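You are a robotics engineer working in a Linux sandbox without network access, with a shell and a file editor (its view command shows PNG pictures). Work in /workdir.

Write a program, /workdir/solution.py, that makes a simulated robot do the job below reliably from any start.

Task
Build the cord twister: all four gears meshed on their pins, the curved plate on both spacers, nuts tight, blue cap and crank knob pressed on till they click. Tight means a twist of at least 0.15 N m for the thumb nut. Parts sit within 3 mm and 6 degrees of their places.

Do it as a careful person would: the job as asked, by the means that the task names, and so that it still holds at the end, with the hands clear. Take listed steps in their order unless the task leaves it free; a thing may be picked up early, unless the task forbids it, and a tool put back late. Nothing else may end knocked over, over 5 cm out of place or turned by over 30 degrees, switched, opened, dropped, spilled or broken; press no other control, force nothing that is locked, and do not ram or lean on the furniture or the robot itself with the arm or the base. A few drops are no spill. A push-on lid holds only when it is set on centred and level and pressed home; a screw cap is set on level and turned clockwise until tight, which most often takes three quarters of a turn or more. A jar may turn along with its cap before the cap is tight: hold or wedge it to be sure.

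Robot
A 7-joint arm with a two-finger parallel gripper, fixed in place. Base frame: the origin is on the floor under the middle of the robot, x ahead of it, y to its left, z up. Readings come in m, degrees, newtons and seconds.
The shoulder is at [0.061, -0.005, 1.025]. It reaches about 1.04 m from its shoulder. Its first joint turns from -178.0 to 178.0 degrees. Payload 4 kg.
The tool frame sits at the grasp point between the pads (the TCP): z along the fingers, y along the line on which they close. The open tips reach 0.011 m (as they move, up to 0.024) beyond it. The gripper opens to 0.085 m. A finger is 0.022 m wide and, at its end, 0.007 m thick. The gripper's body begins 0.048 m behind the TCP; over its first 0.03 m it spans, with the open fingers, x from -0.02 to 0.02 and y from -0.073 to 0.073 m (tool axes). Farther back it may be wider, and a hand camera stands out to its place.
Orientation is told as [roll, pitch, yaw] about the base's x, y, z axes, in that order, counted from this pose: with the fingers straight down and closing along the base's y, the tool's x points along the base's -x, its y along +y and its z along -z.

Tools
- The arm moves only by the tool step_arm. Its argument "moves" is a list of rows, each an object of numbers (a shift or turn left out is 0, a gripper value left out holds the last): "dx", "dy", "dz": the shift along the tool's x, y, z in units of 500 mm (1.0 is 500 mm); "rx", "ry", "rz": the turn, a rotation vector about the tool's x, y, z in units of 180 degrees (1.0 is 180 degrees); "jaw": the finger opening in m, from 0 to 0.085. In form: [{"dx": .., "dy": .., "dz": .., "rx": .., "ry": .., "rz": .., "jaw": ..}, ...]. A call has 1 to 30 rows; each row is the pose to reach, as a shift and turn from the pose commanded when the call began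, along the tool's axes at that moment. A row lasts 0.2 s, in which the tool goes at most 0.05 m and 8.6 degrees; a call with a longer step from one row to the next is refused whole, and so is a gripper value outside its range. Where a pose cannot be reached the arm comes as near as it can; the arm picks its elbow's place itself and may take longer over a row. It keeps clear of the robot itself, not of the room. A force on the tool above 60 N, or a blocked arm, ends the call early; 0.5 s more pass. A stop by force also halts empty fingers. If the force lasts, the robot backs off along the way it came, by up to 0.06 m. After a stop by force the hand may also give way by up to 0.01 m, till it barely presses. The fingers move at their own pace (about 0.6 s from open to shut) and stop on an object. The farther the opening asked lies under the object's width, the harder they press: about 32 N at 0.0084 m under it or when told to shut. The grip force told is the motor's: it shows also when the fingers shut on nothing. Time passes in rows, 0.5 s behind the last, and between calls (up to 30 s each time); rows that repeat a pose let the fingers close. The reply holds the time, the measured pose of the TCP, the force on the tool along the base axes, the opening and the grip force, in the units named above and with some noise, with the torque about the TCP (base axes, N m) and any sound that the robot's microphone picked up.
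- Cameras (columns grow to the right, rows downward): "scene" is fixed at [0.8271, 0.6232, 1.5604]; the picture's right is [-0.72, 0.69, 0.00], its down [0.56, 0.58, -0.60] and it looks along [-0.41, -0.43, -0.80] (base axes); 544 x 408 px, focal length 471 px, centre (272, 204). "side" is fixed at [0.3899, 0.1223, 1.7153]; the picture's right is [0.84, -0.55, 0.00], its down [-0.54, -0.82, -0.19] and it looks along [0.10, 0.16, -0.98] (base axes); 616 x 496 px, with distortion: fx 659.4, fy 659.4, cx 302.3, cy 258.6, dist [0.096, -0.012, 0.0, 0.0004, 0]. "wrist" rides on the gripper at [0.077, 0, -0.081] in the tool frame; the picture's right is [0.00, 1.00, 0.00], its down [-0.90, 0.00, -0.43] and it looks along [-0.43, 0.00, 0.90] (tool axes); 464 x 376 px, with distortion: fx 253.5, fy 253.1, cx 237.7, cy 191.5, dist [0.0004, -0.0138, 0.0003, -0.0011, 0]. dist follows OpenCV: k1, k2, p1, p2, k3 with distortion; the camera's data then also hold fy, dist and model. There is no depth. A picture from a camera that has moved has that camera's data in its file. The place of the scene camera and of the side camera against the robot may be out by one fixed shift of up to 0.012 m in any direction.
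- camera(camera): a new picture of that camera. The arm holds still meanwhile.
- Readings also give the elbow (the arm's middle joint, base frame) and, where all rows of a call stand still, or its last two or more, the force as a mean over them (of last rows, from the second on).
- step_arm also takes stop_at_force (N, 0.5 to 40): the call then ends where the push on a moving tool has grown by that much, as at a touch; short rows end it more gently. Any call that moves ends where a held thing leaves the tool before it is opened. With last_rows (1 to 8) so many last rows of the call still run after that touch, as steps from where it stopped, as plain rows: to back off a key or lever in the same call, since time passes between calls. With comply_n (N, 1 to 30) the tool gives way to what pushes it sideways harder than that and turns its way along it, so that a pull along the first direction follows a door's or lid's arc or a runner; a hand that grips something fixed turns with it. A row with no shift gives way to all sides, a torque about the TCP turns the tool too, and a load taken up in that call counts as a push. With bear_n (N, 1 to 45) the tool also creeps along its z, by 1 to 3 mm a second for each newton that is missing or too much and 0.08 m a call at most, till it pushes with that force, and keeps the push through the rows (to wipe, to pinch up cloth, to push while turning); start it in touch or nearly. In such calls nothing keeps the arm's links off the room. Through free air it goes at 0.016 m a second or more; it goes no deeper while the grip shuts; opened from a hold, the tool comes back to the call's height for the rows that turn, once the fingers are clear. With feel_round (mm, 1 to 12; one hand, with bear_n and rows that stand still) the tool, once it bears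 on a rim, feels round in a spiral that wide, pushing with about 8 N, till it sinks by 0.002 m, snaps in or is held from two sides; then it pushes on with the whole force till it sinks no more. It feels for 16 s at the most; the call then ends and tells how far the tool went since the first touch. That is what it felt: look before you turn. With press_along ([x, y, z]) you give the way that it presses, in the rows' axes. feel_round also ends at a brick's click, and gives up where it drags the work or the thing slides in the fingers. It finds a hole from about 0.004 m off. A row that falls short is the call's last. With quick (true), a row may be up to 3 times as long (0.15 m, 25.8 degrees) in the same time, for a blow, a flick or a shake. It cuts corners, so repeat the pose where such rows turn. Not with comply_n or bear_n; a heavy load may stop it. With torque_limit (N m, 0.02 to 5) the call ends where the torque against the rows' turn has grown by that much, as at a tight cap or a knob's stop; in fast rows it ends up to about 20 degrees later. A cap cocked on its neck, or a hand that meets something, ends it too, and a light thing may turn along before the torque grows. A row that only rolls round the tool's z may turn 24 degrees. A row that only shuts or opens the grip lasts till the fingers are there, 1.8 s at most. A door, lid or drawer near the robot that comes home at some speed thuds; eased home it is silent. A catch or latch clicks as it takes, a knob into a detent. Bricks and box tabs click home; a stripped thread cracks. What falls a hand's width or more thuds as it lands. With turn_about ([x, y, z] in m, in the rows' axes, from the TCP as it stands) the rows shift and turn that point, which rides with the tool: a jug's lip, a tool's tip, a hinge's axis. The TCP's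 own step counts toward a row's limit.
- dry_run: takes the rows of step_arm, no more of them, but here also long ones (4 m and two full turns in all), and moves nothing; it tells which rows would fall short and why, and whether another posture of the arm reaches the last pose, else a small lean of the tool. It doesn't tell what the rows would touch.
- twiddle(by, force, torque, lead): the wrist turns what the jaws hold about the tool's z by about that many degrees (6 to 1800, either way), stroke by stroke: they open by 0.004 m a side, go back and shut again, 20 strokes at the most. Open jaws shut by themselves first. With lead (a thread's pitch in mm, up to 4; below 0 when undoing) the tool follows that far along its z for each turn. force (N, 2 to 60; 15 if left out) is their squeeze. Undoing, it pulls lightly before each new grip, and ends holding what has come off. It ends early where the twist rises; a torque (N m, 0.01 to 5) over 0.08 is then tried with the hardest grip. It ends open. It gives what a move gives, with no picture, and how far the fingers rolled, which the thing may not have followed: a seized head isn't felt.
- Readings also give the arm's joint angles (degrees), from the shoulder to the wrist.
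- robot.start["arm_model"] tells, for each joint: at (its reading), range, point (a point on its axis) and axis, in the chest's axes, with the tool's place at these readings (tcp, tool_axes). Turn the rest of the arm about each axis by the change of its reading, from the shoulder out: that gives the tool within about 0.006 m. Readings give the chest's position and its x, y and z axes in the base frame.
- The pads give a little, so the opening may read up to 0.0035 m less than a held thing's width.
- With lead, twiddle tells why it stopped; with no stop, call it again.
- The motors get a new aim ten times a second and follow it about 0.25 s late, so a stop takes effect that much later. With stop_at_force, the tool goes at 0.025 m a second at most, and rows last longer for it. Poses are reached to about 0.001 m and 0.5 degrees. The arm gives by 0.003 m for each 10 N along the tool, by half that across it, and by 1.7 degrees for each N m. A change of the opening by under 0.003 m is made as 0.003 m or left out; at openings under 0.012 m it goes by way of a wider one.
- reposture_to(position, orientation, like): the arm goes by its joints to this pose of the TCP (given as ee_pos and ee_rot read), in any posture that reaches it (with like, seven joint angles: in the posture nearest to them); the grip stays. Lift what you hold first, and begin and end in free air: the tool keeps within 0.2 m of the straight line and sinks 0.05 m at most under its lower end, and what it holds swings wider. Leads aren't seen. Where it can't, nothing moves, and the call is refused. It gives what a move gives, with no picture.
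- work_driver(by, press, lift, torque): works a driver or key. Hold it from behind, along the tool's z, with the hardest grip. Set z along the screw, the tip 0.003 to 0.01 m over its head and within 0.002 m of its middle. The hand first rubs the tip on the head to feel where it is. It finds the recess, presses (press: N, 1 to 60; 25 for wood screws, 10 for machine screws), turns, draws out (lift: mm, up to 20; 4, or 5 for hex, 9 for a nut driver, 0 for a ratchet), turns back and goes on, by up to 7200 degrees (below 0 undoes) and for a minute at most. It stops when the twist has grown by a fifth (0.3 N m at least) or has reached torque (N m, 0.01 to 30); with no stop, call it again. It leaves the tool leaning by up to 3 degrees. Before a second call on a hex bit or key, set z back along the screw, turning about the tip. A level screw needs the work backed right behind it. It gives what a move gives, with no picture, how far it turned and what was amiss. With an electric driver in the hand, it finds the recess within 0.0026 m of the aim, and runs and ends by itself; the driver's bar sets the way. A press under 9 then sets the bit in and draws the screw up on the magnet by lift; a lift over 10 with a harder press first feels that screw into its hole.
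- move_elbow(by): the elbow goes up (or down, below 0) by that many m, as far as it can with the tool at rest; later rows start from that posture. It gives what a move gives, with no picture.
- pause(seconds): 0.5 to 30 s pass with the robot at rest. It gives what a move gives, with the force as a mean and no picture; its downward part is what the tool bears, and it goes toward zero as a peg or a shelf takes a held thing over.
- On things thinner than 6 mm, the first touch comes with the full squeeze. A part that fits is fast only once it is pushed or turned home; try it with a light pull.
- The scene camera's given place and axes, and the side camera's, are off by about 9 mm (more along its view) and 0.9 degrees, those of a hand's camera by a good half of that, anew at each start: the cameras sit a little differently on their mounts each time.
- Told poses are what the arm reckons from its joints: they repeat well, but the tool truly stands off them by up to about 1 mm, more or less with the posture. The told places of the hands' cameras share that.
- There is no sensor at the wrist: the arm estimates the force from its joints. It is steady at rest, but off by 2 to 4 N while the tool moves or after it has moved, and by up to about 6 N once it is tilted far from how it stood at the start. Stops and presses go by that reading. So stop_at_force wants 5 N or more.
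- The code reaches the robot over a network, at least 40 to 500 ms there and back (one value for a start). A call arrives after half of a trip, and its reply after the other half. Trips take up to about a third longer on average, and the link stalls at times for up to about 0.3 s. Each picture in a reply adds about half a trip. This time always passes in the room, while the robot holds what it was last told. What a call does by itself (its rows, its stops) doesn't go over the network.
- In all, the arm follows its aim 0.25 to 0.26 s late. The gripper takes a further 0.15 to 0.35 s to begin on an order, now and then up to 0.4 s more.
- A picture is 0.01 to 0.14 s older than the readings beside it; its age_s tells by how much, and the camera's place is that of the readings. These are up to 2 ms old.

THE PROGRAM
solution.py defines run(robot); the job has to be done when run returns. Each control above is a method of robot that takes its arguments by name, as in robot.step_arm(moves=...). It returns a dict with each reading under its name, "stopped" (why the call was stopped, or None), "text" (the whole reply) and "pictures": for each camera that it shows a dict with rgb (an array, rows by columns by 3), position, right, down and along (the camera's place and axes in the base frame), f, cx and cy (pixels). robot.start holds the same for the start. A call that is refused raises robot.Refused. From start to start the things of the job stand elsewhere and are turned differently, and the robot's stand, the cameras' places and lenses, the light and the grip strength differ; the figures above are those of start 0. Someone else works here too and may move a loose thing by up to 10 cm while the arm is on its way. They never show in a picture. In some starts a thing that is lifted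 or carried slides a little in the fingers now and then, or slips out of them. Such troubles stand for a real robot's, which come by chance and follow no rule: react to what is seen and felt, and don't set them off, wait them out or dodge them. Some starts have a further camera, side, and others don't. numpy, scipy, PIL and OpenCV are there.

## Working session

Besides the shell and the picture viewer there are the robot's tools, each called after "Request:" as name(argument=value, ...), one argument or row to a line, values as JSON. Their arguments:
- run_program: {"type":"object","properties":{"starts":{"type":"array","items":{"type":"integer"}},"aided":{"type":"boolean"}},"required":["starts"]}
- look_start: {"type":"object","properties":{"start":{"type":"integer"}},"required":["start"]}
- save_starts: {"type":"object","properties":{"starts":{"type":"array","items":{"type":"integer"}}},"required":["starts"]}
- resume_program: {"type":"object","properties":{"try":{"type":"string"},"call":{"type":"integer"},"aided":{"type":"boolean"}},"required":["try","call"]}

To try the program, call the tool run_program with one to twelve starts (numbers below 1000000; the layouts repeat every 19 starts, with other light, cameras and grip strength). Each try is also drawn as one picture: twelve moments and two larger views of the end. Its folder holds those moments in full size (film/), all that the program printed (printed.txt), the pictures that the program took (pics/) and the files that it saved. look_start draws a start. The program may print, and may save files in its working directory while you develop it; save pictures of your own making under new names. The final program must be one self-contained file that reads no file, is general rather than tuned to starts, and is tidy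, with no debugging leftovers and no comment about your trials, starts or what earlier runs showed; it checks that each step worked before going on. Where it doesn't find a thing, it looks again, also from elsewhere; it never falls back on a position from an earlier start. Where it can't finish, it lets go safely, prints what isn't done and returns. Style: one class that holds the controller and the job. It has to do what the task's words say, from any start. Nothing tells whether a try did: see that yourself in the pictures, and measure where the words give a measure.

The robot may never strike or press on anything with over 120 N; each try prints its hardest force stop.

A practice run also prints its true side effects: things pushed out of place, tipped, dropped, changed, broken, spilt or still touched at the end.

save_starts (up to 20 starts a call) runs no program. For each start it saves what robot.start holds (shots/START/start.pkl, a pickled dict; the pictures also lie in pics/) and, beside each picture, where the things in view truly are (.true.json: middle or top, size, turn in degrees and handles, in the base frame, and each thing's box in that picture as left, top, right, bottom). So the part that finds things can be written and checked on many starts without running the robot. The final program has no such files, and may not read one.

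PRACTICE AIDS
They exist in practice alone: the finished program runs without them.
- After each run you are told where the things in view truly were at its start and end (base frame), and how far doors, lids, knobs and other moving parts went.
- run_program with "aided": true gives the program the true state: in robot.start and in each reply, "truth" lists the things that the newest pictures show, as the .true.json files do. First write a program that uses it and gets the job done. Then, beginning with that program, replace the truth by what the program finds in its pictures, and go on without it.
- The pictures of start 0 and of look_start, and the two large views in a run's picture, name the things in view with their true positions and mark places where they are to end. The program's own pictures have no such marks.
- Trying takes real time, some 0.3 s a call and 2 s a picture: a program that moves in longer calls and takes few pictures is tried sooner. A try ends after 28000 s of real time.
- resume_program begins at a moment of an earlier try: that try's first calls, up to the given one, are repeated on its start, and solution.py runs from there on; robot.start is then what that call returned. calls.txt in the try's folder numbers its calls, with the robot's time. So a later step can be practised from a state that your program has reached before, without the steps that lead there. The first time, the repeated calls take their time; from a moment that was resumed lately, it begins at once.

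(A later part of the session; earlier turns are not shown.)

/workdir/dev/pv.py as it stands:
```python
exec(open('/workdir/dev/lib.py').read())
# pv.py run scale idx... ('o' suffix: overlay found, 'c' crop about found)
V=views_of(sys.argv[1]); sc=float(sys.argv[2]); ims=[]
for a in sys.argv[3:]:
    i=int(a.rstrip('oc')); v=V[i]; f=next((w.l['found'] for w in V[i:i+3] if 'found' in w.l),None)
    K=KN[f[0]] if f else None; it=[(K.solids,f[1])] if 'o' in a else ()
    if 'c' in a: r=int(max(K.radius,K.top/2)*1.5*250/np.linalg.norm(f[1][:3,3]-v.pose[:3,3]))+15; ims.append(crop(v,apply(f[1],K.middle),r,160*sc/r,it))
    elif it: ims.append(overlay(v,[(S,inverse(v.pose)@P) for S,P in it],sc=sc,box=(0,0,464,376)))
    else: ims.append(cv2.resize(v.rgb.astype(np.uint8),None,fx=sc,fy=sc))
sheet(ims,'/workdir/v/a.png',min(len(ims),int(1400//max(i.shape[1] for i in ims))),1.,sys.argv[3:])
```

Request:
run_program(
  starts=[301,304,312,313,314,315,316,317,318,320,323,339],
  aided=true,
)

```text
start 301: the program ran to its end; ended at 1454 s after 601 calls; force stops 0; side effects: none; picture: runs/025_start301/film.png
truly, at the start (base frame, m): twister base middle [0.489, 0.419, 0.788], turned -45.0 degrees; big red gear middle [0.193, 0.555, 0.764], turned -100.0 degrees; white hook gear middle [0.62, 0.12, 0.773], turned -79.0 degrees; white hook gear middle [0.313, 0.465, 0.782], turned 18.0 degrees; white hook gear middle [0.44, 0.284, 0.777], turned 132.0 degrees; black spacer middle [0.425, 0.571, 0.766], turned 113.0 degrees; black spacer middle [0.575, 0.457, 0.766], turned 3.0 degrees; curved keeper plate middle [0.647, 0.293, 0.77], turned -135.0 degrees; thumb nut middle [0.735, 0.246, 0.757], turned 75.0 degrees; thumb nut middle [0.59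, 0.198, 0.766], turned -45.0 degrees; blue hub cap middle [0.535, 0.497, 0.766], turned -124.0 degrees; crank knob middle [0.482, 0.576, 0.762], turned 9.0 degrees
truly, at the end (base frame, m): twister base middle [0.49, 0.418, 0.788], turned -45.0 degrees; big red gear middle [0.482, 0.41, 0.796], turned -136.0 degrees; white hook gear middle [0.482, 0.462, 0.805], turned -36.0 degrees; white hook gear middle [0.518, 0.446, 0.805], turned -79.0 degrees; white hook gear middle [0.534, 0.41, 0.805], turned 126.0 degrees; black spacer middle [0.518, 0.369, 0.788], turned 105.0 degrees; black spacer middle [0.442, 0.446, 0.788], turned -79.0 degrees; curved keeper plate middle [0.5, 0.428, 0.798], turned -45.0 degrees; thumb nut middle [0.441, 0.446, 0.808], turned -43.0 degrees; thumb nut middle [0.518, 0.37, 0.808], turned -119.0 degrees; blue hub cap middle [0.482, 0.41, 0.818], turned -58.0 degrees; crank knob middle [0.464, 0.393, 0.813], turned -36.0 degrees; grey felt board middle [0.485, 0.414, 0.76], turned -45.0 degrees; winder crank middle [0.641, 0.527, 0.837], turned to 0.0 degrees (shut 0.0, open 360.0); counter key middle [0.543, 0.588, 0.807], slid to -0.0 (shut 0.0, open 0.005); number wheel middle [0.525, 0.601, 0.777], turned to -0.0 degrees (shut 0.0, open 360.0)
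truly, parts that move: counter key slides from 0 (shut) to 5 (open) mm: -0 at the start, -0 to -0 on the way, -0 at the end; number wheel turns from 0 (shut) to 360 (open) degrees: 0 at the start, 0 to 0 on the way, -0 at the end; winder crank turns from 0 (shut) to 360 (open) degrees: 0 at the start, 0 to 0 on the way, 0 at the end; winder spindle turns from 0 (shut) to 360 (open) degrees: 0 at the start, 0 to 0 on the way, 0 at the end; kitchen scale tare button slides from 0 (shut) to 2 (open) mm: -0 at the start, -0 to -0 on the way, -0 at the end
white hook gear: the white hook gear isn't where it was
crank knob: no crank knob was found that can be taken
The cord twister is built.

start 304: the program ran to its end; ended at 1103 s after 516 calls; force stops 0; side effects: none; picture: runs/025_start304/film.png
truly, at the start (base frame, m): twister base middle [0.525, 0.383, 0.788], turned -45.0 degrees; big red gear middle [0.442, 0.601, 0.773], turned -62.0 degrees; white hook gear middle [0.614, 0.304, 0.782], turned 165.0 degrees; white hook gear middle [0.738, 0.176, 0.773], turned -89.0 degrees; white hook gear middle [0.472, 0.259, 0.778], turned -40.0 degrees; black spacer middle [0.66, 0.4, 0.757], turned -173.0 degrees; black spacer middle [0.416, 0.482, 0.766], turned 80.0 degrees; curved keeper plate middle [0.682, 0.258, 0.77], turned -135.0 degrees; thumb nut middle [0.351, 0.382, 0.758], turned -17.0 degrees; thumb nut middle [0.56, 0.204, 0.766], turned -58.0 degrees; blue hub cap middle [0.295, 0.455, 0.766], turned -131.0 degrees; crank knob middle [0.528, 0.539, 0.758], turned 61.0 degrees
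truly, at the end (base frame, m): twister base middle [0.525, 0.383, 0.788], turned -45.0 degrees; big red gear middle [0.517, 0.374, 0.796], turned -117.0 degrees; white hook gear middle [0.553, 0.411, 0.805], turned 54.0 degrees; white hook gear middle [0.569, 0.375, 0.805], turned -27.0 degrees; white hook gear middle [0.516, 0.427, 0.805], turned -44.0 degrees; black spacer middle [0.552, 0.335, 0.788], turned 73.0 degrees; black spacer middle [0.476, 0.411, 0.788], turned 42.0 degrees; curved keeper plate middle [0.534, 0.392, 0.798], turned -45.0 degrees; thumb nut middle [0.553, 0.335, 0.808], turned -98.0 degrees; thumb nut middle [0.476, 0.411, 0.808], turned -73.0 degrees; blue hub cap middle [0.516, 0.375, 0.818], turned -95.0 degrees; crank knob middle [0.505, 0.353, 0.813], turned -131.0 degrees; grey felt board middle [0.52, 0.379, 0.76], turned -45.0 degrees; winder crank middle [0.676, 0.492, 0.837], turned to 0.0 degrees (shut 0.0, open 360.0); counter key middle [0.578, 0.553, 0.807], slid to -0.0 (shut 0.0, open 0.005); number wheel middle [0.56, 0.566, 0.777], turned to -0.0 degrees (shut 0.0, open 360.0)
truly, parts that move: counter key slides from 0 (shut) to 5 (open) mm: -0 at the start, -0 to -0 on the way, -0 at the end; number wheel turns from 0 (shut) to 360 (open) degrees: -0 at the start, -0 to -0 on the way, -0 at the end; winder crank turns from 0 (shut) to 360 (open) degrees: 0 at the start, 0 to 0 on the way, 0 at the end; yellow weft row slides from 0 (shut) to 90 (open) mm: 60 at the start, 60 to 60 on the way, 60 at the end; winder spindle turns from 0 (shut) to 360 (open) degrees: 0 at the start, 0 to 0 on the way, 0 at the end; kitchen scale tare button slides from 0 (shut) to 2 (open) mm: -0 at the start, -0 to -0 on the way, -0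 at the end
The cord twister is built.

start 312: the program ran to its end; ended at 1151 s after 528 calls; force stops 0; side effects: none; picture: runs/025_start312/film.png
truly, at the start (base frame, m): twister base middle [0.489, 0.419, 0.788], turned -45.0 degrees; big red gear middle [0.247, 0.607, 0.764], turned 92.0 degrees; white hook gear middle [0.367, 0.505, 0.782], turned 149.0 degrees; white hook gear middle [0.763, 0.257, 0.773], turned 61.0 degrees; white hook gear middle [0.547, 0.236, 0.782], turned 35.0 degrees; black spacer middle [0.389, 0.395, 0.766], turned 159.0 degrees; black spacer middle [0.601, 0.466, 0.757], turned 20.0 degrees; curved keeper plate middle [0.647, 0.294, 0.77], turned -135.0 degrees; thumb nut middle [0.611, 0.175, 0.761], turned -94.0 degrees; thumb nut middle [0.334, 0.419, 0.766], turned 18.0 degrees; blue hub cap middle [0.443, 0.331, 0.766], turned -59.0 degrees; crank knob middle [0.458, 0.607, 0.758], turned 61.0 degrees
truly, at the end (base frame, m): twister base middle [0.49, 0.418, 0.788], turned -45.0 degrees; big red gear middle [0.481, 0.41, 0.796], turned -166.0 degrees; white hook gear middle [0.518, 0.446, 0.805], turned 135.0 degrees; white hook gear middle [0.534, 0.41, 0.805], turned -162.0 degrees; white hook gear middle [0.481, 0.462, 0.805], turned -36.0 degrees; black spacer middle [0.442, 0.446, 0.788], turned -98.0 degrees; black spacer middle [0.518, 0.369, 0.788], turned -61.0 degrees; curved keeper plate middle [0.5, 0.428, 0.798], turned -45.0 degrees; thumb nut middle [0.441, 0.446, 0.808], turned 83.0 degrees; thumb nut middle [0.518, 0.37, 0.808], turned -48.0 degrees; blue hub cap middle [0.481, 0.41, 0.818], turned -76.0 degrees; crank knob middle [0.458, 0.404, 0.813], turned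 -1.0 degrees; grey felt board middle [0.485, 0.414, 0.76], turned -45.0 degrees; winder crank middle [0.64, 0.528, 0.837], turned to 0.0 degrees (shut 0.0, open 360.0); counter key middle [0.543, 0.589, 0.807], slid to -0.0 (shut 0.0, open 0.005); number wheel middle [0.524, 0.601, 0.777], turned to -0.0 degrees (shut 0.0, open 360.0)
truly, parts that move: counter key slides from 0 (shut) to 5 (open) mm: -0 at the start, -0 to -0 on the way, -0 at the end; number wheel turns from 0 (shut) to 360 (open) degrees: -0 at the start, -0 to -0 on the way, -0 at the end; winder crank turns from 0 (shut) to 360 (open) degrees: 0 at the start, 0 to 0 on the way, 0 at the end; yellow weft row slides from 0 (shut) to 90 (open) mm: 60 at the start, 60 to 60 on the way, 60 at the end; winder spindle turns from 0 (shut) to 360 (open) degrees: 0 at the start, 0 to 0 on the way, 0 at the end; kitchen scale tare button slides from 0 (shut) to 2 (open) mm: -0 at the start, -0 to -0 on the way, -0 at the end
The cord twister is built.

start 313: the program ran to its end; ended at 970 s after 487 calls; force stops 0; side effects: none; picture: runs/025_start313/film.png
truly, at the start (base frame, m): twister base middle [0.489, 0.348, 0.788], turned -45.0 degrees; big red gear middle [0.308, 0.605, 0.764], turned -146.0 degrees; white hook gear middle [0.678, 0.109, 0.773], turned -65.0 degrees; white hook gear middle [0.543, 0.455, 0.778], turned 54.0 degrees; white hook gear middle [0.532, 0.157, 0.782], turned 157.0 degrees; black spacer middle [0.425, 0.571, 0.757], turned -68.0 degrees; black spacer middle [0.252, 0.444, 0.766], turned -175.0 degrees; curved keeper plate middle [0.647, 0.223, 0.77], turned -135.0 degrees; thumb nut middle [0.43, 0.275, 0.766], turned 174.0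 degrees; thumb nut middle [0.623, 0.056, 0.757], turned 134.0 degrees; blue hub cap middle [0.26, 0.398, 0.757], turned 132.0 degrees; crank knob middle [0.385, 0.272, 0.758], turned -122.0 degrees
truly, at the end (base frame, m): twister base middle [0.489, 0.349, 0.788], turned -45.0 degrees; big red gear middle [0.481, 0.34, 0.796], turned -132.0 degrees; white hook gear middle [0.533, 0.34, 0.805], turned 50.0 degrees; white hook gear middle [0.517, 0.377, 0.805], turned 57.0 degrees; white hook gear middle [0.481, 0.392, 0.805], turned -147.0 degrees; black spacer middle [0.517, 0.3, 0.788], turned -143.0 degrees; black spacer middle [0.44, 0.376, 0.788], turned -102.0 degrees; curved keeper plate middle [0.499, 0.359, 0.798], turned -45.0 degrees; thumb nut middle [0.441, 0.376, 0.808], turned 58.0 degrees; thumb nut middle [0.517, 0.3, 0.808], turned -125.0 degrees; blue hub cap middle [0.481, 0.34, 0.818], turned 87.0 degrees; crank knob middle [0.465, 0.322, 0.813], turned 155.0 degrees; grey felt board middle [0.485, 0.343, 0.76], turned -45.0 degrees; counter key middle [0.543, 0.518, 0.807], slid to -0.0 (shut 0.0, open 0.005); number wheel middle [0.524, 0.531, 0.777], turned to -0.0 degrees (shut 0.0, open 360.0); row counter middle [0.53, 0.531, 0.775], turned -45.0 degrees
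truly, parts that move: counter key slides from 0 (shut) to 5 (open) mm: -0 at the start, -0 to -0 on the way, -0 at the end; number wheel turns from 0 (shut) to 360 (open) degrees: -0 at the start, -0 to -0 on the way, -0 at the end; winder crank turns from 0 (shut) to 360 (open) degrees: 0 at the start, 0 to 0 on the way, 0 at the end; yellow weft row slides from 0 (shut) to 90 (open) mm: 60 at the start, 60 to 60 on the way, 60 at the end; winder spindle turns from 0 (shut) to 360 (open) degrees: 0 at the start, 0 to 0 on the way, 0 at the end; kitchen scale tare button slides from 0 (shut) to 2 (open) mm: -0 at the start, -0 to -0 on the way, -0 at the end
The cord twister is built.

start 314: the program ran to its end; ended at 1217 s after 555 calls; force stops 0; side effects: none; picture: runs/025_start314/film.png
truly, at the start (base frame, m): twister base middle [0.563, 0.346, 0.788], turned -44.0 degrees; big red gear middle [0.379, 0.6, 0.764], turned 50.0 degrees; white hook gear middle [0.515, 0.523, 0.782], turned 53.0 degrees; white hook gear middle [0.696, 0.376, 0.778], turned -120.0 degrees; white hook gear middle [0.445, 0.283, 0.778], turned 119.0 degrees; black spacer middle [0.402, 0.388, 0.766], turned 40.0 degrees; black spacer middle [0.502, 0.275, 0.766], turned -164.0 degrees; curved keeper plate middle [0.724, 0.224, 0.77], turned -134.0 degrees; thumb nut middle [0.638, 0.258, 0.766], turned 140.0 degrees; thumb nut middle [0.772, 0.142, 0.757], turned -128.0 degrees; blue hub cap middle [0.405, 0.448, 0.766], turned 100.0 degrees; crank knob middle [0.537, 0.248, 0.767], turned -18.0 degrees
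truly, at the end (base frame, m): twister base middle [0.564, 0.344, 0.788], turned -43.0 degrees; big red gear middle [0.555, 0.336, 0.796], turned -175.0 degrees; white hook gear middle [0.554, 0.388, 0.805], turned -152.0 degrees; white hook gear middle [0.608, 0.337, 0.805], turned -172.0 degrees; white hook gear middle [0.591, 0.374, 0.805], turned 55.0 degrees; black spacer middle [0.592, 0.296, 0.788], turned 150.0 degrees; black spacer middle [0.514, 0.37, 0.788], turned 170.0 degrees; curved keeper plate middle [0.573, 0.354, 0.798], turned -43.0 degrees; thumb nut middle [0.593, 0.297, 0.808], turned 107.0 degrees; thumb nut middle [0.514, 0.371, 0.808], turned 37.0 degrees; blue hub cap middle [0.555, 0.336, 0.818], turned 67.0 degrees; crank knob middle [0.531, 0.334, 0.813], turned -166.0 degrees; grey felt board middle [0.559, 0.34, 0.76], turned -44.0 degrees; winder crank middle [0.711, 0.457, 0.837], turned to 0.0 degrees (shut 0.0, open 360.0); counter key middle [0.614, 0.518, 0.807], slid to -0.0 (shut 0.0, open 0.005); number wheel middle [0.595, 0.531, 0.777], turned to -0.0 degrees (shut 0.0, open 360.0)
truly, parts that move: counter key slides from 0 (shut) to 5 (open) mm: -0 at the start, -0 to -0 on the way, -0 at the end; number wheel turns from 0 (shut) to 360 (open) degrees: -0 at the start, -0 to -0 on the way, -0 at the end; winder crank turns from 0 (shut) to 360 (open) degrees: 0 at the start, 0 to 0 on the way, 0 at the end; yellow weft row slides from 0 (shut) to 90 (open) mm: 60 at the start, 60 to 60 on the way, 60 at the end; winder spindle turns from 0 (shut) to 360 (open) degrees: 0 at the start, 0 to 0 on the way, 0 at the end; kitchen scale tare button slides from 0 (shut) to 2 (open) mm: -0 at the start, -0 to -0 on the way,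 -0 at the end
black spacer: the black spacer is no longer there
The cord twister is built.

start 315: the program ran to its end; ended at 1182 s after 532 calls; force stops 0; side effects: none; picture: runs/025_start315/film.png
truly, at the start (base frame, m): twister base middle [0.603, 0.34, 0.788], turned -134.0 degrees; big red gear middle [0.328, 0.464, 0.764], turned -61.0 degrees; white hook gear middle [0.725, 0.265, 0.782], turned -45.0 degrees; white hook gear middle [0.626, 0.166, 0.782], turned -112.0 degrees; white hook gear middle [0.694, 0.104, 0.782], turned 46.0 degrees; black spacer middle [0.518, 0.508, 0.766], turned -143.0 degrees; black spacer middle [0.493, 0.401, 0.766], turned 56.0 degrees; curved keeper plate middle [0.753, 0.187, 0.77], turned -135.0 degrees; thumb nut middle [0.516, 0.217, 0.758], turned 102.0 degrees; thumb nut middle [0.787, 0.081, 0.757], turned -79.0 degrees; blue hub cap middle [0.441, 0.346, 0.766], turned -127.0 degrees; crank knob middle [0.423, 0.444, 0.767], turned 35.0 degrees; grey felt board middle [0.59, 0.308, 0.76], turned -45.0 degrees; counter key middle [0.649, 0.482, 0.807], slid to -0.0 (shut 0.0, open 0.005); number wheel middle [0.631, 0.495, 0.777], turned to -0.0 degrees (shut 0.0, open 360.0); row counter middle [0.636, 0.495, 0.775], turned -45.0 degrees
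truly, at the end (base frame, m): twister base middle [0.603, 0.339, 0.788], turned -134.0 degrees; big red gear middle [0.594, 0.347, 0.796], turned 105.0 degrees; white hook gear middle [0.595, 0.296, 0.805], turned 146.0 degrees; white hook gear middle [0.646, 0.348, 0.805], turned -53.0 degrees; white hook gear middle [0.631, 0.312, 0.805], turned 11.0 degrees; black spacer middle [0.554, 0.311, 0.788], turned 173.0 degrees; black spacer middle [0.629, 0.388, 0.788], turned 59.0 degrees; curved keeper plate middle [0.613, 0.33, 0.798], turned -134.0 degrees; thumb nut middle [0.63, 0.388, 0.808], turned -30.0 degrees; thumb nut middle [0.555, 0.311, 0.808], turned 158.0 degrees; blue hub cap middle [0.594, 0.347, 0.818], turned 139.0 degrees; crank knob middle [0.588, 0.371, 0.813], turned 115.0 degrees; grey felt board middle [0.59, 0.307, 0.76], turned -45.0 degrees; counter key middle [0.649, 0.482, 0.807], slid to -0.0 (shut 0.0, open 0.005); winder crank middle [0.747, 0.421, 0.837], turned to 0.0 degrees (shut 0.0, open 360.0); number wheel middle [0.631, 0.495, 0.777], turned to -0.0 degrees (shut 0.0, open 360.0)
truly, parts that move: counter key slides from 0 (shut) to 5 (open) mm: -0 at the start, -0 to -0 on the way, -0 at the end; number wheel turns from 0 (shut) to 360 (open) degrees: -0 at the start, -0 to -0 on the way, -0 at the end; winder crank turns from 0 (shut) to 360 (open) degrees: 0 at the start, 0 to 0 on the way, 0 at the end; winder spindle turns from 0 (shut) to 360 (open) degrees: 0 at the start, 0 to 0 on the way, 0 at the end; kitchen scale tare button slides from 0 (shut) to 2 (open) mm: -0 at the start, -0 to -0 on the way, -0 at the end; yellow weft row slides from 0 (shut) to 90 (open) mm: 60 at the start, 60 to 60 on the way, 60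 at the end
crank knob: the crank knob isn't where it was
The cord twister is built.

start 316: the program ran to its end; ended at 955 s after 469 calls; force stops 0; side effects: none; picture: runs/025_start316/film.png
truly, at the start (base frame, m): twister base middle [0.529, 0.311, 0.788], turned -45.0 degrees; big red gear middle [0.446, 0.433, 0.773], turned 135.0 degrees; white hook gear middle [0.676, 0.301, 0.782], turned -122.0 degrees; white hook gear middle [0.395, 0.343, 0.782], turned -25.0 degrees; white hook gear middle [0.744, 0.105, 0.773], turned 51.0 degrees; black spacer middle [0.564, 0.095, 0.757], turned 117.0 degrees; black spacer middle [0.57, 0.193, 0.766], turned -169.0 degrees; curved keeper plate middle [0.687, 0.186, 0.77], turned -135.0 degrees; thumb nut middle [0.598, 0.062, 0.757], turned -140.0 degrees; thumb nut middle [0.477, 0.183, 0.757], turned 172.0 degrees; blue hub cap middle [0.288, 0.493, 0.757], turned -53.0 degrees; crank knob middle [0.342, 0.366, 0.767], turned 129.0 degrees; grey felt board middle [0.524, 0.306, 0.76], turned -45.0 degrees
truly, at the end (base frame, m): twister base middle [0.529, 0.311, 0.788], turned -45.0 degrees; big red gear middle [0.521, 0.302, 0.796], turned -134.0 degrees; white hook gear middle [0.573, 0.302, 0.805], turned -21.0 degrees; white hook gear middle [0.52, 0.354, 0.805], turned 34.0 degrees; white hook gear middle [0.557, 0.339, 0.805], turned -12.0 degrees; black spacer middle [0.481, 0.338, 0.788], turned 2.0 degrees; black spacer middle [0.557, 0.262, 0.788], turned -89.0 degrees; curved keeper plate middle [0.539, 0.32, 0.798], turned -45.0 degrees; thumb nut middle [0.557, 0.262, 0.808], turned 111.0 degrees; thumb nut middle [0.481, 0.338, 0.808], turned 88.0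 degrees; blue hub cap middle [0.521, 0.302, 0.818], turned -88.0 degrees; crank knob middle [0.504, 0.285, 0.813], turned -83.0 degrees; grey felt board middle [0.525, 0.305, 0.76], turned -45.0 degrees; winder crank middle [0.676, 0.422, 0.837], turned to 0.0 degrees (shut 0.0, open 360.0); counter key middle [0.578, 0.482, 0.807], slid to -0.0 (shut 0.0, open 0.005); number wheel middle [0.56, 0.495, 0.777], turned to -0.0 degrees (shut 0.0, open 360.0)
truly, parts that move: counter key slides from 0 (shut) to 5 (open) mm: -0 at the start, -0 to -0 on the way, -0 at the end; number wheel turns from 0 (shut) to 360 (open) degrees: -0 at the start, -0 to -0 on the way, -0 at the end; winder crank turns from 0 (shut) to 360 (open) degrees: 0 at the start, 0 to 0 on the way, 0 at the end; yellow weft row slides from 0 (shut) to 90 (open) mm: 60 at the start, 60 to 60 on the way, 60 at the end; winder spindle turns from 0 (shut) to 360 (open) degrees: 0 at the start, 0 to 0 on the way, 0 at the end; kitchen scale tare button slides from 0 (shut) to 2 (open) mm: -0 at the start, -0 to -0 on the way, -0 at the end
The cord twister is built.

start 317: the program ran to its end; ended at 1261 s after 581 calls; force stops 0; side effects: none; picture: runs/025_start317/film.png
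truly, at the start (base frame, m): twister base middle [0.544, 0.359, 0.788], turned -136.0 degrees; big red gear middle [0.5, 0.569, 0.77], turned 116.0 degrees; white hook gear middle [0.689, 0.301, 0.782], turned -45.0 degrees; white hook gear middle [0.646, 0.132, 0.782], turned 59.0 degrees; white hook gear middle [0.573, 0.209, 0.782], turned -124.0 degrees; black spacer middle [0.599, 0.288, 0.766], turned 35.0 degrees; black spacer middle [0.408, 0.322, 0.758], turned 138.0 degrees; curved keeper plate middle [0.718, 0.223, 0.77], turned -135.0 degrees; thumb nut middle [0.483, 0.25, 0.758], turned 14.0 degrees; thumb nut middle [0.783, 0.134, 0.757], turned -64.0 degrees; blue hub cap middle [0.36, 0.401, 0.766], turned 180.0 degrees; crank knob middle [0.336, 0.524, 0.759], turned -179.0 degrees; grey felt board middle [0.555, 0.343, 0.76], turned -45.0 degrees; counter key middle [0.614, 0.518, 0.807], slid to -0.0 (shut 0.0, open 0.005); winder crank middle [0.711, 0.457, 0.837], turned to 0.0 degrees (shut 0.0, open 360.0); number wheel middle [0.595, 0.53, 0.777], turned to -0.0 degrees (shut 0.0, open 360.0)
truly, at the end (base frame, m): twister base middle [0.545, 0.359, 0.788], turned -136.0 degrees; big red gear middle [0.536, 0.368, 0.796], turned 133.0 degrees; white hook gear middle [0.536, 0.316, 0.805], turned -37.0 degrees; white hook gear middle [0.588, 0.367, 0.805], turned 16.0 degrees; white hook gear middle [0.572, 0.331, 0.805], turned 44.0 degrees; black spacer middle [0.496, 0.332, 0.788], turned -29.0 degrees; black spacer middle [0.573, 0.407, 0.788], turned 161.0 degrees; curved keeper plate middle [0.554, 0.35, 0.798], turned -136.0 degrees; thumb nut middle [0.573, 0.408, 0.808], turned -136.0 degrees; thumb nut middle [0.496,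 0.332, 0.808], turned 176.0 degrees; blue hub cap middle [0.536, 0.368, 0.818], turned 53.0 degrees; crank knob middle [0.52, 0.386, 0.813], turned 78.0 degrees; grey felt board middle [0.555, 0.343, 0.76], turned -45.0 degrees; counter key middle [0.614, 0.518, 0.807], slid to -0.0 (shut 0.0, open 0.005); winder crank middle [0.711, 0.457, 0.837], turned to 0.0 degrees (shut 0.0, open 360.0); number wheel middle [0.595, 0.53, 0.777], turned to -0.0 degrees (shut 0.0, open 360.0)
truly, parts that move: counter key slides from 0 (shut) to 5 (open) mm: -0 at the start, -0 to -0 on the way, -0 at the end; winder crank turns from 0 (shut) to 360 (open) degrees: 0 at the start, 0 to 0 on the way, 0 at the end; number wheel turns from 0 (shut) to 360 (open) degrees: -0 at the start, -0 to -0 on the way, -0 at the end; winder spindle turns from 0 (shut) to 360 (open) degrees: 0 at the start, 0 to 0 on the way, 0 at the end; kitchen scale tare button slides from 0 (shut) to 2 (open) mm: -0 at the start, -0 to -0 on the way, -0 at the end; yellow weft row slides from 0 (shut) to 90 (open) mm: 60 at the start, 60 to 60 on the way, 60 at the end
white hook gear: the white hook gear isn't where it was
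The cord twister is built.

start 318: the program ran to its end; ended at 1813 s after 882 calls; force stops 0; side effects: none; picture: runs/025_start318/film.png
truly, at the start (base frame, m): twister base middle [0.592, 0.328, 0.788], turned -46.0 degrees; big red gear middle [0.464, 0.433, 0.773], turned -100.0 degrees; white hook gear middle [0.732, 0.057, 0.773], turned 19.0 degrees; white hook gear middle [0.84, 0.134, 0.773], turned 91.0 degrees; white hook gear middle [0.664, 0.415, 0.778], turned -4.0 degrees; black spacer middle [0.3, 0.432, 0.757], turned 80.0 degrees; black spacer middle [0.49, 0.29, 0.766], turned -145.0 degrees; curved keeper plate middle [0.748, 0.201, 0.77], turned -136.0 degrees; thumb nut middle [0.673, 0.247, 0.766], turned -2.0 degrees; thumb nut middle [0.662, 0.137, 0.766], turned 85.0 degrees; blue hub cap middle [0.517, 0.538, 0.766], turned 158.0 degrees; crank knob middle [0.339, 0.477, 0.758], turned 71.0 degrees
truly, at the end (base frame, m): twister base middle [0.591, 0.328, 0.788], turned -46.0 degrees; big red gear middle [0.582, 0.32, 0.796], turned -108.0 degrees; white hook gear middle [0.583, 0.372, 0.805], turned 3.0 degrees; white hook gear middle [0.634, 0.318, 0.805], turned 126.0 degrees; white hook gear middle [0.62, 0.356, 0.805], turned -80.0 degrees; black spacer middle [0.617, 0.279, 0.788], turned 36.0 degrees; black spacer middle [0.542, 0.356, 0.788], turned -159.0 degrees; curved keeper plate middle [0.6, 0.337, 0.798], turned -46.0 degrees; thumb nut middle [0.543, 0.356, 0.808], turned -5.0 degrees; thumb nut middle [0.617, 0.279, 0.808], turned 20.0 degrees; blue hub cap middle [0.582, 0.32, 0.818], turned 123.0 degrees; crank knob middle [0.375, 0.443, 0.768], turned -51.0 degrees; counter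 key middle [0.649, 0.483, 0.807], slid to -0.0 (shut 0.0, open 0.005); number wheel middle [0.63, 0.495, 0.777], turned to -0.0 degrees (shut 0.0, open 360.0); grey felt board middle [0.587, 0.323, 0.76], turned -46.0 degrees; row counter middle [0.636, 0.495, 0.775], turned -45.0 degrees
truly, parts that move: counter key slides from 0 (shut) to 5 (open) mm: -0 at the start, -0 to -0 on the way, -0 at the end; number wheel turns from 0 (shut) to 360 (open) degrees: -0 at the start, -0 to -0 on the way, -0 at the end; winder crank turns from 0 (shut) to 360 (open) degrees: 0 at the start, 0 to 0 on the way, 0 at the end; yellow weft row slides from 0 (shut) to 90 (open) mm: 60 at the start, 60 to 60 on the way, 60 at the end; winder spindle turns from 0 (shut) to 360 (open) degrees: 0 at the start, 0 to 0 on the way, 0 at the end; kitchen scale tare button slides from 0 (shut) to 2 (open) mm: -0 at the start, -0 to -0 on the way, -0 at the end
crank knob: the crank knob is no longer there
crank knob: the crank knob didn't find its place
crank knob: the crank knob didn't find its place
crank knob: the crank knob didn't find its place
crank knob: the crank knob didn't find its place
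crank knob: the crank knob didn't find its place
crank knob: the crank knob slipped out of the fingers
Not done, as the crank knob couldn't be fitted. Still to be fitted: crank knob.

start 320: the program ran to its end; ended at 1272 s after 513 calls; force stops 0; side effects: none; picture: runs/025_start320/film.png
truly, at the start (base frame, m): twister base middle [0.489, 0.419, 0.788], turned -45.0 degrees; big red gear middle [0.193, 0.555, 0.764], turned -100.0 degrees; white hook gear middle [0.62, 0.12, 0.773], turned -79.0 degrees; white hook gear middle [0.313, 0.465, 0.782], turned 18.0 degrees; white hook gear middle [0.44, 0.284, 0.777], turned 132.0 degrees; black spacer middle [0.425, 0.571, 0.766], turned 113.0 degrees; black spacer middle [0.575, 0.457, 0.766], turned 3.0 degrees; curved keeper plate middle [0.647, 0.293, 0.77], turned -135.0 degrees; thumb nut middle [0.735, 0.246, 0.757], turned 75.0 degrees; thumb nut middle [0.59, 0.198, 0.766], turned -45.0 degrees; blue hub cap middle [0.535, 0.497, 0.766], turned -124.0 degrees; crank knob middle [0.482, 0.576, 0.762], turned 9.0 degrees
truly, at the end (base frame, m): twister base middle [0.489, 0.419, 0.788], turned -45.0 degrees; big red gear middle [0.481, 0.41, 0.796], turned -131.0 degrees; white hook gear middle [0.481, 0.463, 0.805], turned -45.0 degrees; white hook gear middle [0.518, 0.447, 0.805], turned 53.0 degrees; white hook gear middle [0.533, 0.41, 0.805], turned 114.0 degrees; black spacer middle [0.517, 0.371, 0.788], turned 15.0 degrees; black spacer middle [0.44, 0.446, 0.788], turned 85.0 degrees; curved keeper plate middle [0.498, 0.429, 0.798], turned -45.0 degrees; thumb nut middle [0.44, 0.446, 0.808], turned -124.0 degrees; thumb nut middle [0.517, 0.37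, 0.808], turned -163.0 degrees; blue hub cap middle [0.481, 0.41, 0.818], turned -87.0 degrees; crank knob middle [0.465, 0.392, 0.813], turned -30.0 degrees; grey felt board middle [0.484, 0.414, 0.76], turned -45.0 degrees; winder crank middle [0.641, 0.527, 0.837], turned to 0.0 degrees (shut 0.0, open 360.0); counter key middle [0.543, 0.588, 0.807], slid to -0.0 (shut 0.0, open 0.005); number wheel middle [0.525, 0.601, 0.777], turned to -0.0 degrees (shut 0.0, open 360.0)
truly, parts that move: counter key slides from 0 (shut) to 5 (open) mm: -0 at the start, -0 to -0 on the way, -0 at the end; number wheel turns from 0 (shut) to 360 (open) degrees: 0 at the start, 0 to 0 on the way, -0 at the end; winder crank turns from 0 (shut) to 360 (open) degrees: 0 at the start, 0 to 0 on the way, 0 at the end; yellow weft row slides from 0 (shut) to 90 (open) mm: 60 at the start, 60 to 60 on the way, 60 at the end; winder spindle turns from 0 (shut) to 360 (open) degrees: 0 at the start, 0 to 0 on the way, 0 at the end; kitchen scale tare button slides from 0 (shut) to 2 (open) mm: -0 at the start, -0 to -0 on the way, -0 at the end
The cord twister is built.

start 323: the program ran to its end; ended at 1053 s after 511 calls; force stops 0; side effects: none; picture: runs/025_start323/film.png
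truly, at the start (base frame, m): twister base middle [0.525, 0.383, 0.788], turned -45.0 degrees; big red gear middle [0.442, 0.601, 0.773], turned -62.0 degrees; white hook gear middle [0.614, 0.304, 0.782], turned 165.0 degrees; white hook gear middle [0.738, 0.176, 0.773], turned -89.0 degrees; white hook gear middle [0.472, 0.259, 0.778], turned -40.0 degrees; black spacer middle [0.66, 0.4, 0.757], turned -173.0 degrees; black spacer middle [0.416, 0.482, 0.766], turned 80.0 degrees; curved keeper plate middle [0.682, 0.258, 0.77], turned -135.0 degrees; thumb nut middle [0.351, 0.382, 0.758], turned -17.0 degrees; thumb nut middle [0.56, 0.204, 0.766], turned -58.0 degrees; blue hub cap middle [0.295, 0.455, 0.766], turned -131.0 degrees; crank knob middle [0.528, 0.539, 0.758], turned 61.0 degrees
truly, at the end (base frame, m): twister base middle [0.526, 0.383, 0.788], turned -45.0 degrees; big red gear middle [0.517, 0.375, 0.796], turned -138.0 degrees; white hook gear middle [0.554, 0.411, 0.805], turned 137.0 degrees; white hook gear middle [0.569, 0.374, 0.805], turned 19.0 degrees; white hook gear middle [0.517, 0.427, 0.805], turned 75.0 degrees; black spacer middle [0.553, 0.335, 0.788], turned 113.0 degrees; black spacer middle [0.477, 0.41, 0.788], turned -16.0 degrees; curved keeper plate middle [0.535, 0.393, 0.798], turned -45.0 degrees; thumb nut middle [0.477, 0.411, 0.808], turned -76.0 degrees; thumb nut middle [0.553, 0.334, 0.808], turned -122.0 degrees; blue hub cap middle [0.517, 0.375, 0.818], turned -176.0 degrees; crank knob middle [0.499, 0.358, 0.813], turned -137.0 degrees; grey felt board middle [0.52, 0.378, 0.76], turned -45.0 degrees; winder crank middle [0.676, 0.492, 0.837], turned to 0.0 degrees (shut 0.0, open 360.0); counter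 key middle [0.578, 0.553, 0.807], slid to -0.0 (shut 0.0, open 0.005); number wheel middle [0.56, 0.566, 0.777], turned to -0.0 degrees (shut 0.0, open 360.0)
truly, parts that move: counter key slides from 0 (shut) to 5 (open) mm: -0 at the start, -0 to -0 on the way, -0 at the end; number wheel turns from 0 (shut) to 360 (open) degrees: -0 at the start, -0 to -0 on the way, -0 at the end; winder crank turns from 0 (shut) to 360 (open) degrees: 0 at the start, 0 to 0 on the way, 0 at the end; yellow weft row slides from 0 (shut) to 90 (open) mm: 60 at the start, 60 to 60 on the way, 60 at the end; winder spindle turns from 0 (shut) to 360 (open) degrees: 0 at the start, 0 to 0 on the way, 0 at the end; kitchen scale tare button slides from 0 (shut) to 2 (open) mm: -0 at the start, -0 to -0 on the way, -0 at the end
The cord twister is built.

start 339: the program ran to its end; ended at 1192 s after 587 calls; force stops 0; side effects: none; picture: runs/025_start339/film.png
truly, at the start (base frame, m): twister base middle [0.489, 0.419, 0.788], turned -45.0 degrees; big red gear middle [0.193, 0.555, 0.764], turned -100.0 degrees; white hook gear middle [0.62, 0.121, 0.773], turned -79.0 degrees; white hook gear middle [0.313, 0.465, 0.782], turned 18.0 degrees; white hook gear middle [0.44, 0.285, 0.777], turned 132.0 degrees; black spacer middle [0.425, 0.571, 0.766], turned 113.0 degrees; black spacer middle [0.575, 0.458, 0.766], turned 3.0 degrees; curved keeper plate middle [0.647, 0.294, 0.77], turned -135.0 degrees; thumb nut middle [0.735, 0.246, 0.757], turned 75.0 degrees; thumb nut middle [0.59, 0.198, 0.766], turned -45.0 degrees; blue hub cap middle [0.535, 0.497, 0.766], turned -124.0 degrees; crank knob middle [0.482, 0.576, 0.762], turned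 9.0 degrees; grey felt board middle [0.484, 0.414, 0.76], turned -45.0 degrees
truly, at the end (base frame, m): twister base middle [0.489, 0.419, 0.788], turned -45.0 degrees; big red gear middle [0.481, 0.41, 0.796], turned -134.0 degrees; white hook gear middle [0.518, 0.447, 0.805], turned -153.0 degrees; white hook gear middle [0.533, 0.41, 0.805], turned 162.0 degrees; white hook gear middle [0.481, 0.462, 0.805], turned 144.0 degrees; black spacer middle [0.517, 0.37, 0.788], turned 168.0 degrees; black spacer middle [0.441, 0.446, 0.788], turned -56.0 degrees; curved keeper plate middle [0.499, 0.428, 0.798], turned -45.0 degrees; thumb nut middle [0.441, 0.446, 0.808], turned -28.0 degrees; thumb nut middle [0.517, 0.37, 0.808], turned -117.0 degrees; blue hub cap middle [0.481, 0.41, 0.818], turned -137.0 degrees; crank knob middle [0.464, 0.393, 0.813], turned -33.0 degrees; grey felt board middle [0.484, 0.414, 0.76], turned -45.0 degrees; winder crank middle [0.64, 0.528, 0.837], turned to 0.0 degrees (shut 0.0, open 360.0); counter key middle [0.543, 0.589, 0.807], slid to -0.0 (shut 0.0, open 0.005); number wheel middle [0.524, 0.601, 0.777], turned to 0.0 degrees (shut 0.0, open 360.0)
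truly, parts that move: counter key slides from 0 (shut) to 5 (open) mm: -0 at the start, -0 to -0 on the way, -0 at the end; number wheel turns from 0 (shut) to 360 (open) degrees: 0 at the start, 0 to 0 on the way, 0 at the end; winder crank turns from 0 (shut) to 360 (open) degrees: 0 at the start, 0 to 0 on the way, 0 at the end; yellow weft row slides from 0 (shut) to 90 (open) mm: 60 at the start, 60 to 60 on the way, 60 at the end; winder spindle turns from 0 (shut) to 360 (open) degrees: 0 at the start, 0 to 0 on the way, 0 at the end; kitchen scale tare button slides from 0 (shut) to 2 (open) mm: -0 at the start, -0 to -0 on the way, -0 at the end
white hook gear: no white hook gear was found that can be taken
The cord twister is built.
```

```bash
cd /workdir; grep -n "STEP\|RECOVER" runs/025_start318/log.txt | cut -c1-60 | tr '\n' ';'; echo; grep "SEEN.*big\|LOCATE.*big\|PICK\|HOLD.*" runs/025_start318/log.txt | head -6 | cut -c1-170; awk '/STEP crank/{f=1} f' runs/025_start318/log.txt | grep -v "   \. " | cut -c1-170 | head -48
```

```text
22:c38 t52 ==== STEP big red gear 0 real 180;56:c69 t123 ==== STEP white hook gear 0 real 282;99:c108 t194 ==== STEP white hook gear 1 real 396;136:c142 t250 ==== STEP white hook gear 2 real 488;178:c180 t308 ==== STEP black spacer 0 real 602;220:c218 t371 ==== STEP black spacer 1 real 707;262:c256 t430 ==== STEP curved plate 0 real 816;303:c293 t489 ==== STEP thumb nut 0 real 935;360:c345 t748 ==== STEP thumb nut 1 real 1555;422:c402 t1024 ==== STEP blue hub cap 0 real 2179;471:c443 t1081 ==== STEP crank knob 0 real 2285;484:c456 t1101 #### RECOVER 1;558:c533 t1227 #### RECOVER 2;642:c620 t1371 #### RECOVER 3;725:c706 t1520 #### RECOVER 4;809:c793 t1661 #### RECOVER 5;892:c879 t1805 #### RECOVER 6;
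c44 t84 LOCATE p20 big red gear 0.75 merit 1.32 err [-1.3 -1.   0.9] tilt 0/0 yaw 0.1
c50 t96 PICK p22 0.68 moved [ 0.7  0.2 -0. ] err [-0.6 -0.9  0.9] tilt 0/0 yaw 0.1 w 21.6 miss [-0.6 -0.  -0.2] [-0.2  0.  -0.3]
c55 t101 HOLD p24 0.77 slid 0.73  far 1.27 [-0.7  0.2  0.4] [ 0.3 -0.6  0.3] err [-0.6 -0.6  0.6] tilt 0/1 yaw 0.2
c69 t123 SEEN p27 big red gear 0.65 [ 0.2 -0.2  0.9] err [-4.   0.1  0.6] tilt 0/0 yaw -0.1
c86 t152 PICK p31 0.81 moved [-0.   0.1  0. ] err [-2.2 -0.4  1.7] tilt 0/0 yaw -0.1 w 13.6 miss [ 0.  -0.  -0.3] [-0.1 -0.1  0. ]
c92 t160 HOLD p33 0.70 slid 0.66  far 1.28 [0.8 0.2 0.2] [0.5 0.5 1.2] err [-1.5  0.   1.5] tilt 1/1 yaw -0.7
c443 t1081 ==== STEP crank knob 0 real 2285
c452 t1094 LOCATE p118 crank knob 0.73 merit 1.27 err [-2.2 -2.2  0.4] tilt 90/90
c452 t1094 PLAN 2.87 29/104 > -59/-125 gap 11.00 fit t0 w17
c456 t1101 PICK p120 0.14 moved [1.  0.9 0. ] err [ -3.4 -61.7  -0.6] tilt 90/90 w 27.9 miss [0. 0. 0.] [0. 0. 0.]
c456 t1101 #### RECOVER 1
c484 t1130 REFIT True [68. 69. 63. 64. 51. 53.] [2.3 0.8 0.3] yaw -0.3 phase 0.1
c484 t1130 STOCK knob:43/67@322,559 knob:31/41@709,503
c492 t1154 REFIT True [52. 70. 60. 53. 63. 55.] [-2.4 -1.  -0.2] yaw 0.3 phase -0.1
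c492 t1154 SEEN p136 crank knob 0.08 [-0.1 -0.4  8.5] err [ 219.9 -235.1   62.2] tilt 0/90
c501 t1166 LOCATE p138 crank knob 0.75 merit 1.11 err [-1.6 -1.8  0.3] tilt 90/90
c501 t1166 PLAN 2.24 36/66 > -52/-125 gap 11.00 fit t0 w17
c509 t1179 PICK p140 0.70 moved [-0.4  0.3 -0. ] err [-2.  -1.5  0.2] tilt 90/90 w 16.7 miss [ 0.1 -0.  -0.4] [-0.2 -0.2  0.2]
c514 t1189 REFIT True [59. 59.] [ 0.3 -0.9 -0.2] yaw 0.4 phase -0.2
c516 t1191 HOLD p142 0.56 slid 0.67 SLID far 3.63 [-0.3  1.   0.9] [-1.1 -2.8  1.4] err [-3.8 -0.6 -1.1] tilt 3/2
c516 t1191 REFIT True [68. 56.] [-0.3  0.6 -0.2] yaw 0.1 phase -0.2
c518 t1194      gap 9.3 [-0.5 -1.4]
c519 t1201      gap 8.8 [-0.6 -1.4]
c522 t1203 HOLD p143 0.74 slid 0.70  far 1.59 [-0.5 -0.3 -0.2] [ 0.8  0.2 -1.6] err [-3.3  0.1 -1.4] tilt 2/3
c522 t1203 REFIT True [69. 53.] [-0.3  0.4 -0.1] yaw 0.1 phase 3.0
c524 t1206      gap 9.1 [-0.1 -0.3]
c525 t1213      gap 8.3 [ 0.8 -2.3]
c528 t1215 HOLD p144 0.60 slid 0.62 SLID far 3.27 [-0.2  0.  -1.3] [-0.1  3.1 -0. ] err [-3.3 -0.2 -1. ] tilt 4/7
c528 t1215 REFIT True [77. 55.] [-0.   0.3 -0.1] yaw -0.2 phase 3.7
c530 t1218      gap 9.0 [ 1.  -1.5]
c531 t1225      gap 8.1 [ 2.5 -2.9]
c533 t1227 #### RECOVER 2
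c538 t1237 HOLD p145 0.61 slid 0.60  far 1.94 [-0.1 -0.5 -0.4] [ 0.5  1.7 -0.9] err [-1.8 -1.  -1.7] tilt 92/97
c570 t1273 REFIT True [72. 70. 53. 62. 53. 46.] [2.4 0.6 0.9] yaw -0.7 phase 2.2
c570 t1273 STOCK knob:53/68@320,559
c579 t1298 REFIT True [51. 72. 50. 56. 62. 48.] [-2.3 -0.7 -0.2] yaw 0.5 phase -0.4
c579 t1298 SEEN p161 crank knob 0.09 [-0.2  0.1  7.4] err [ 224.4 -236.9   62.2] tilt 1/90
c588 t1310 LOCATE p163 crank knob 0.75 merit 1.22 err [-1.3 -1.7  1.2] tilt 90/90
c588 t1310 PLAN 2.25 36/66 > -52/-125 gap 11.00 fit t0 w17
c596 t1324 PICK p165 0.67 moved [-0.  -0.1  0. ] err [-1.2 -1.8  1.2] tilt 90/90 w 16.7 miss [0.6 0.2 0.2] [-0.1  0.2 -0.2]
c601 t1333 REFIT True [53. 57.] [ 0.6 -0.8 -0.3] yaw 0.2 phase -0.2
c603 t1335 HOLD p167 0.67 slid 0.68 SLID far 5.19 [-0.3  0.6  3.2] [-0.2 -3.1 -0.3] err [-3.2 -0.5 -0.7] tilt 2/2
c603 t1335 REFIT True [74. 54.] [-0.4  0.4 -0.1] yaw -0.1 phase 0.2
c605 t1338      gap 8.7 [ 0.5 -0.6]
c606 t1345      gap 7.8 [-0.4 -1.1]
c609 t1347 HOLD p168 0.74 slid 0.71  far 1.18 [-0.6  0.1 -0.5] [-0.4  0.8  0.7] err [-3.  -0.  -1.4] tilt 1/3
c609 t1347 REFIT True [79. 56.] [-0.2  0.2 -0.1] yaw -0.2 phase 1.0
c611 t1350      gap 8.7 [ 1.1 -1.9]
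c612 t1357      gap 7.5 [ 0.5 -2.9]
c615 t1359 HOLD p169 0.54 slid 0.65 SLID far 3.86 [ 1.1  0.  -3.3] [ 0.3 -1.  -0.7] err [-3.5 -1.2 -1. ] tilt 1/6
c615 t1359 REFIT True [86. 36.] [-0.4  0.3 -0.2] yaw -0.1 phase 0.4
c617 t1362      gap 8.9 [ 0.4 -0.7]
c618 t1369      gap 7.8 [ 1.6 -2.4]
c620 t1371 #### RECOVER 3
```

```bash
cd /workdir; for r in runs/025_start*; do echo -n "${r: -3} "; grep CAL $r/log.txt | cut -d' ' -f3- | cut -c1-100; done; grep "SEEN" runs/025_start318/log.txt | head -12 | cut -c1-130; sed -n '/c514 t1189 REFIT/,/RECOVER 2/p' runs/025_start318/log.txt | grep "   \. " | cut -c1-120; python3 dev/pv.py 025_start318 1.6 142o 143o 144o 168o
```

```text
301 CAL True [-0.5  2.1  2.9] [-0.2  0.2 -0.4] [490.7 418.2 781.8]
304 CAL True [ 0.2  1.5 -5. ] [-0.   0.2 -0.5] [524.4 383.4 780.9]
312 CAL True [-0.7  2.4 -5.8] [-0.2  0.1  0.4] [489.2 418.9 781. ]
313 CAL True [-4.3 -3.2 -5.6] [ 0.1 -0.  -0.3] [489.5 347.8 780.4]
314 CAL True [-0.8 -2.5 -9.4] [-0.  -0.4  0.9] [563.5 345.3 781.4]
315 CAL True [0.2 2.3 6.6] [-0.7 -0.5  0. ] [601.4 340.4 779.6]
316 CAL True [ 1.9  1.  -8.3] [ 0.4  0.2 -0.4] [529.2 310.4 780.9]
317 CAL True [ 3.4 -3.8  1.1] [-0.1  0.4  0.2] [545.  358.4 781.3]
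318 CAL True [  4.6   7.3 -10.2] [-0.9 -0.   0.2] [590.6 327.8 781.5]
320 CAL True [-2.1 -2.7 -2.7] [ 0.2 -0.3 -0.2] [489.2 418.4 781.2]
323 CAL True [-5.4 -5.1 19. ] [ 0.1  0.4 -0.7] [524.3 383.5 781.3]
339 CAL True [  2.1  -2.5 -13.1] [ 0.  -0.  -0.7] [489.3 418.6 781.8]
c69 t123 SEEN p27 big red gear 0.65 [ 0.2 -0.2  0.9] err [-4.   0.1  0.6] tilt 0/0 yaw -0.1
c108 t194 SEEN p36 white hook gear 0.76 [-0.4  0.6  1.1] err [-2.3  0.6  1. ] tilt 1/0 yaw 0.3
c142 t250 SEEN p45 white hook gear 0.70 [ 0.3 -0.2  1.5] err [-3.   0.6  1.3] tilt 0/0 yaw 0.1
c180 t308 SEEN p54 white hook gear 0.65 [-0.7 -0.1  1.5] err [-3.5 -1.   0.8] tilt 1/0 yaw 0.3
c218 t371 SEEN p63 black spacer 0.69 [-0.4 -0.6 -0.1] err [-4.   0.   0.5] tilt 1/0
c256 t430 SEEN p72 black spacer 0.69 [-0.2 -1.1  0.9] err [-3.3 -0.5  1.1] tilt 1/0
c293 t489 SEEN p81 curved plate 0.69 [ 0.6 -0.6 -0. ] err [-2.9 -0.7 -0.2] tilt 3/3 yaw 0.5
c326 t535 SEEN p90 thumb nut 0.77 [-0.2 -0.5  5.5] err [-3.4 -0.5  0.2] tilt 5/0
c345 t748 SEEN p94 thumb nut 0.73 [-0.1 -0.3 -0.7] err [-2.8  0.   0. ] tilt 4/0
c383 t812 SEEN p103 thumb nut 0.81 [ 0.  -0.9  6.1] err [-3.3 -1.2 -0.2] tilt 5/0
c402 t1024 SEEN p107 thumb nut 0.74 [-0.1 -1.1  0.2] err [-4.1 -1.3  0.2] tilt 5/0
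c443 t1081 SEEN p116 blue hub cap 0.88 [-0.  -0.2  0.8] err [-3.7 -0.8  0.3] tilt 2/0
c515 t1191    . start_on<fit<do_step z77.7 F [1.1, 0.7, 1.1] w16.7 q [-4, 48, -15, 100, -66, 44, -45] 
c517 t1193    . start_on<fit<do_step z70.8 F [0.5, 0.4, 1.5] w16.7 q [-3, 47, -14, 100, -66, 41, -44] 
c518 t1194    . start_on<fit<do_step z69.4 F [0.2, -1.0, 6.3] w16.7 q [-3, 47, -14, 101, -67, 40, -43] 
c519 t1201    . wiggle<start_on<fit<do_step z68.9 F [0.3, 0.6, 5.3] w16.7 q [-3, 47, -14, 101, -67, 40, -43] 
c520 t1202    . start_on<fit<do_step z80.0 F [0.2, 0.5, -1.0] w16.7 q [-2, 46, -13, 100, -65, 42, -46] 
c521 t1203    . start_on<fit<do_step z78.3 F [0.3, 0.8, -0.4] w16.7 q [-3, 46, -14, 100, -66, 42, -45] 
c523 t1205    . start_on<fit<do_step z70.1 F [1.3, 0.7, -0.3] w16.7 q [-2, 47, -13, 99, -65, 43, -47] 
c524 t1206    . start_on<fit<do_step z68.6 F [2.0, 0.9, 5.4] w16.7 q [-3, 48, -13, 99, -66, 42, -46] 
c525 t1213    . wiggle<start_on<fit<do_step z67.7 F [2.3, 1.4, 3.2] w16.7 q [-3, 48, -14, 99, -66, 42, -46] 
c526 t1214    . start_on<fit<do_step z79.9 F [0.6, 0.9, -1.2] w16.7 q [-3, 46, -13, 100, -64, 43, -48] 
c527 t1215    . start_on<fit<do_step z80.4 F [0.0, 0.0, -0.3] w16.7 q [-2, 46, -13, 99, -64, 43, -49] 
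c529 t1217    . start_on<fit<do_step z68.7 F [1.6, 1.3, 1.2] w16.7 q [-5, 49, -15, 100, -68, 43, -42] 
c530 t1218    . start_on<fit<do_step z66.5 F [1.7, -0.4, 7.2] w16.7 q [-5, 50, -15, 100, -68, 43, -42] 
c531 t1225    . wiggle<start_on<fit<do_step z65.5 F [4.5, 2.9, 4.8] w16.7 q [-5, 50, -16, 100, -69, 43, -41] 
c532 t1226    . start_on<fit<do_step z77.9 F [1.3, 2.2, -0.1] w16.7 q [-5, 48, -15, 100, -67, 44, -44] 
c533 t1227    . start_on<fit<do_step z81.6 F [0.7, 0.0, -0.2] w16.7 q [-5, 48, -15, 100, -67, 44, -45] 
```

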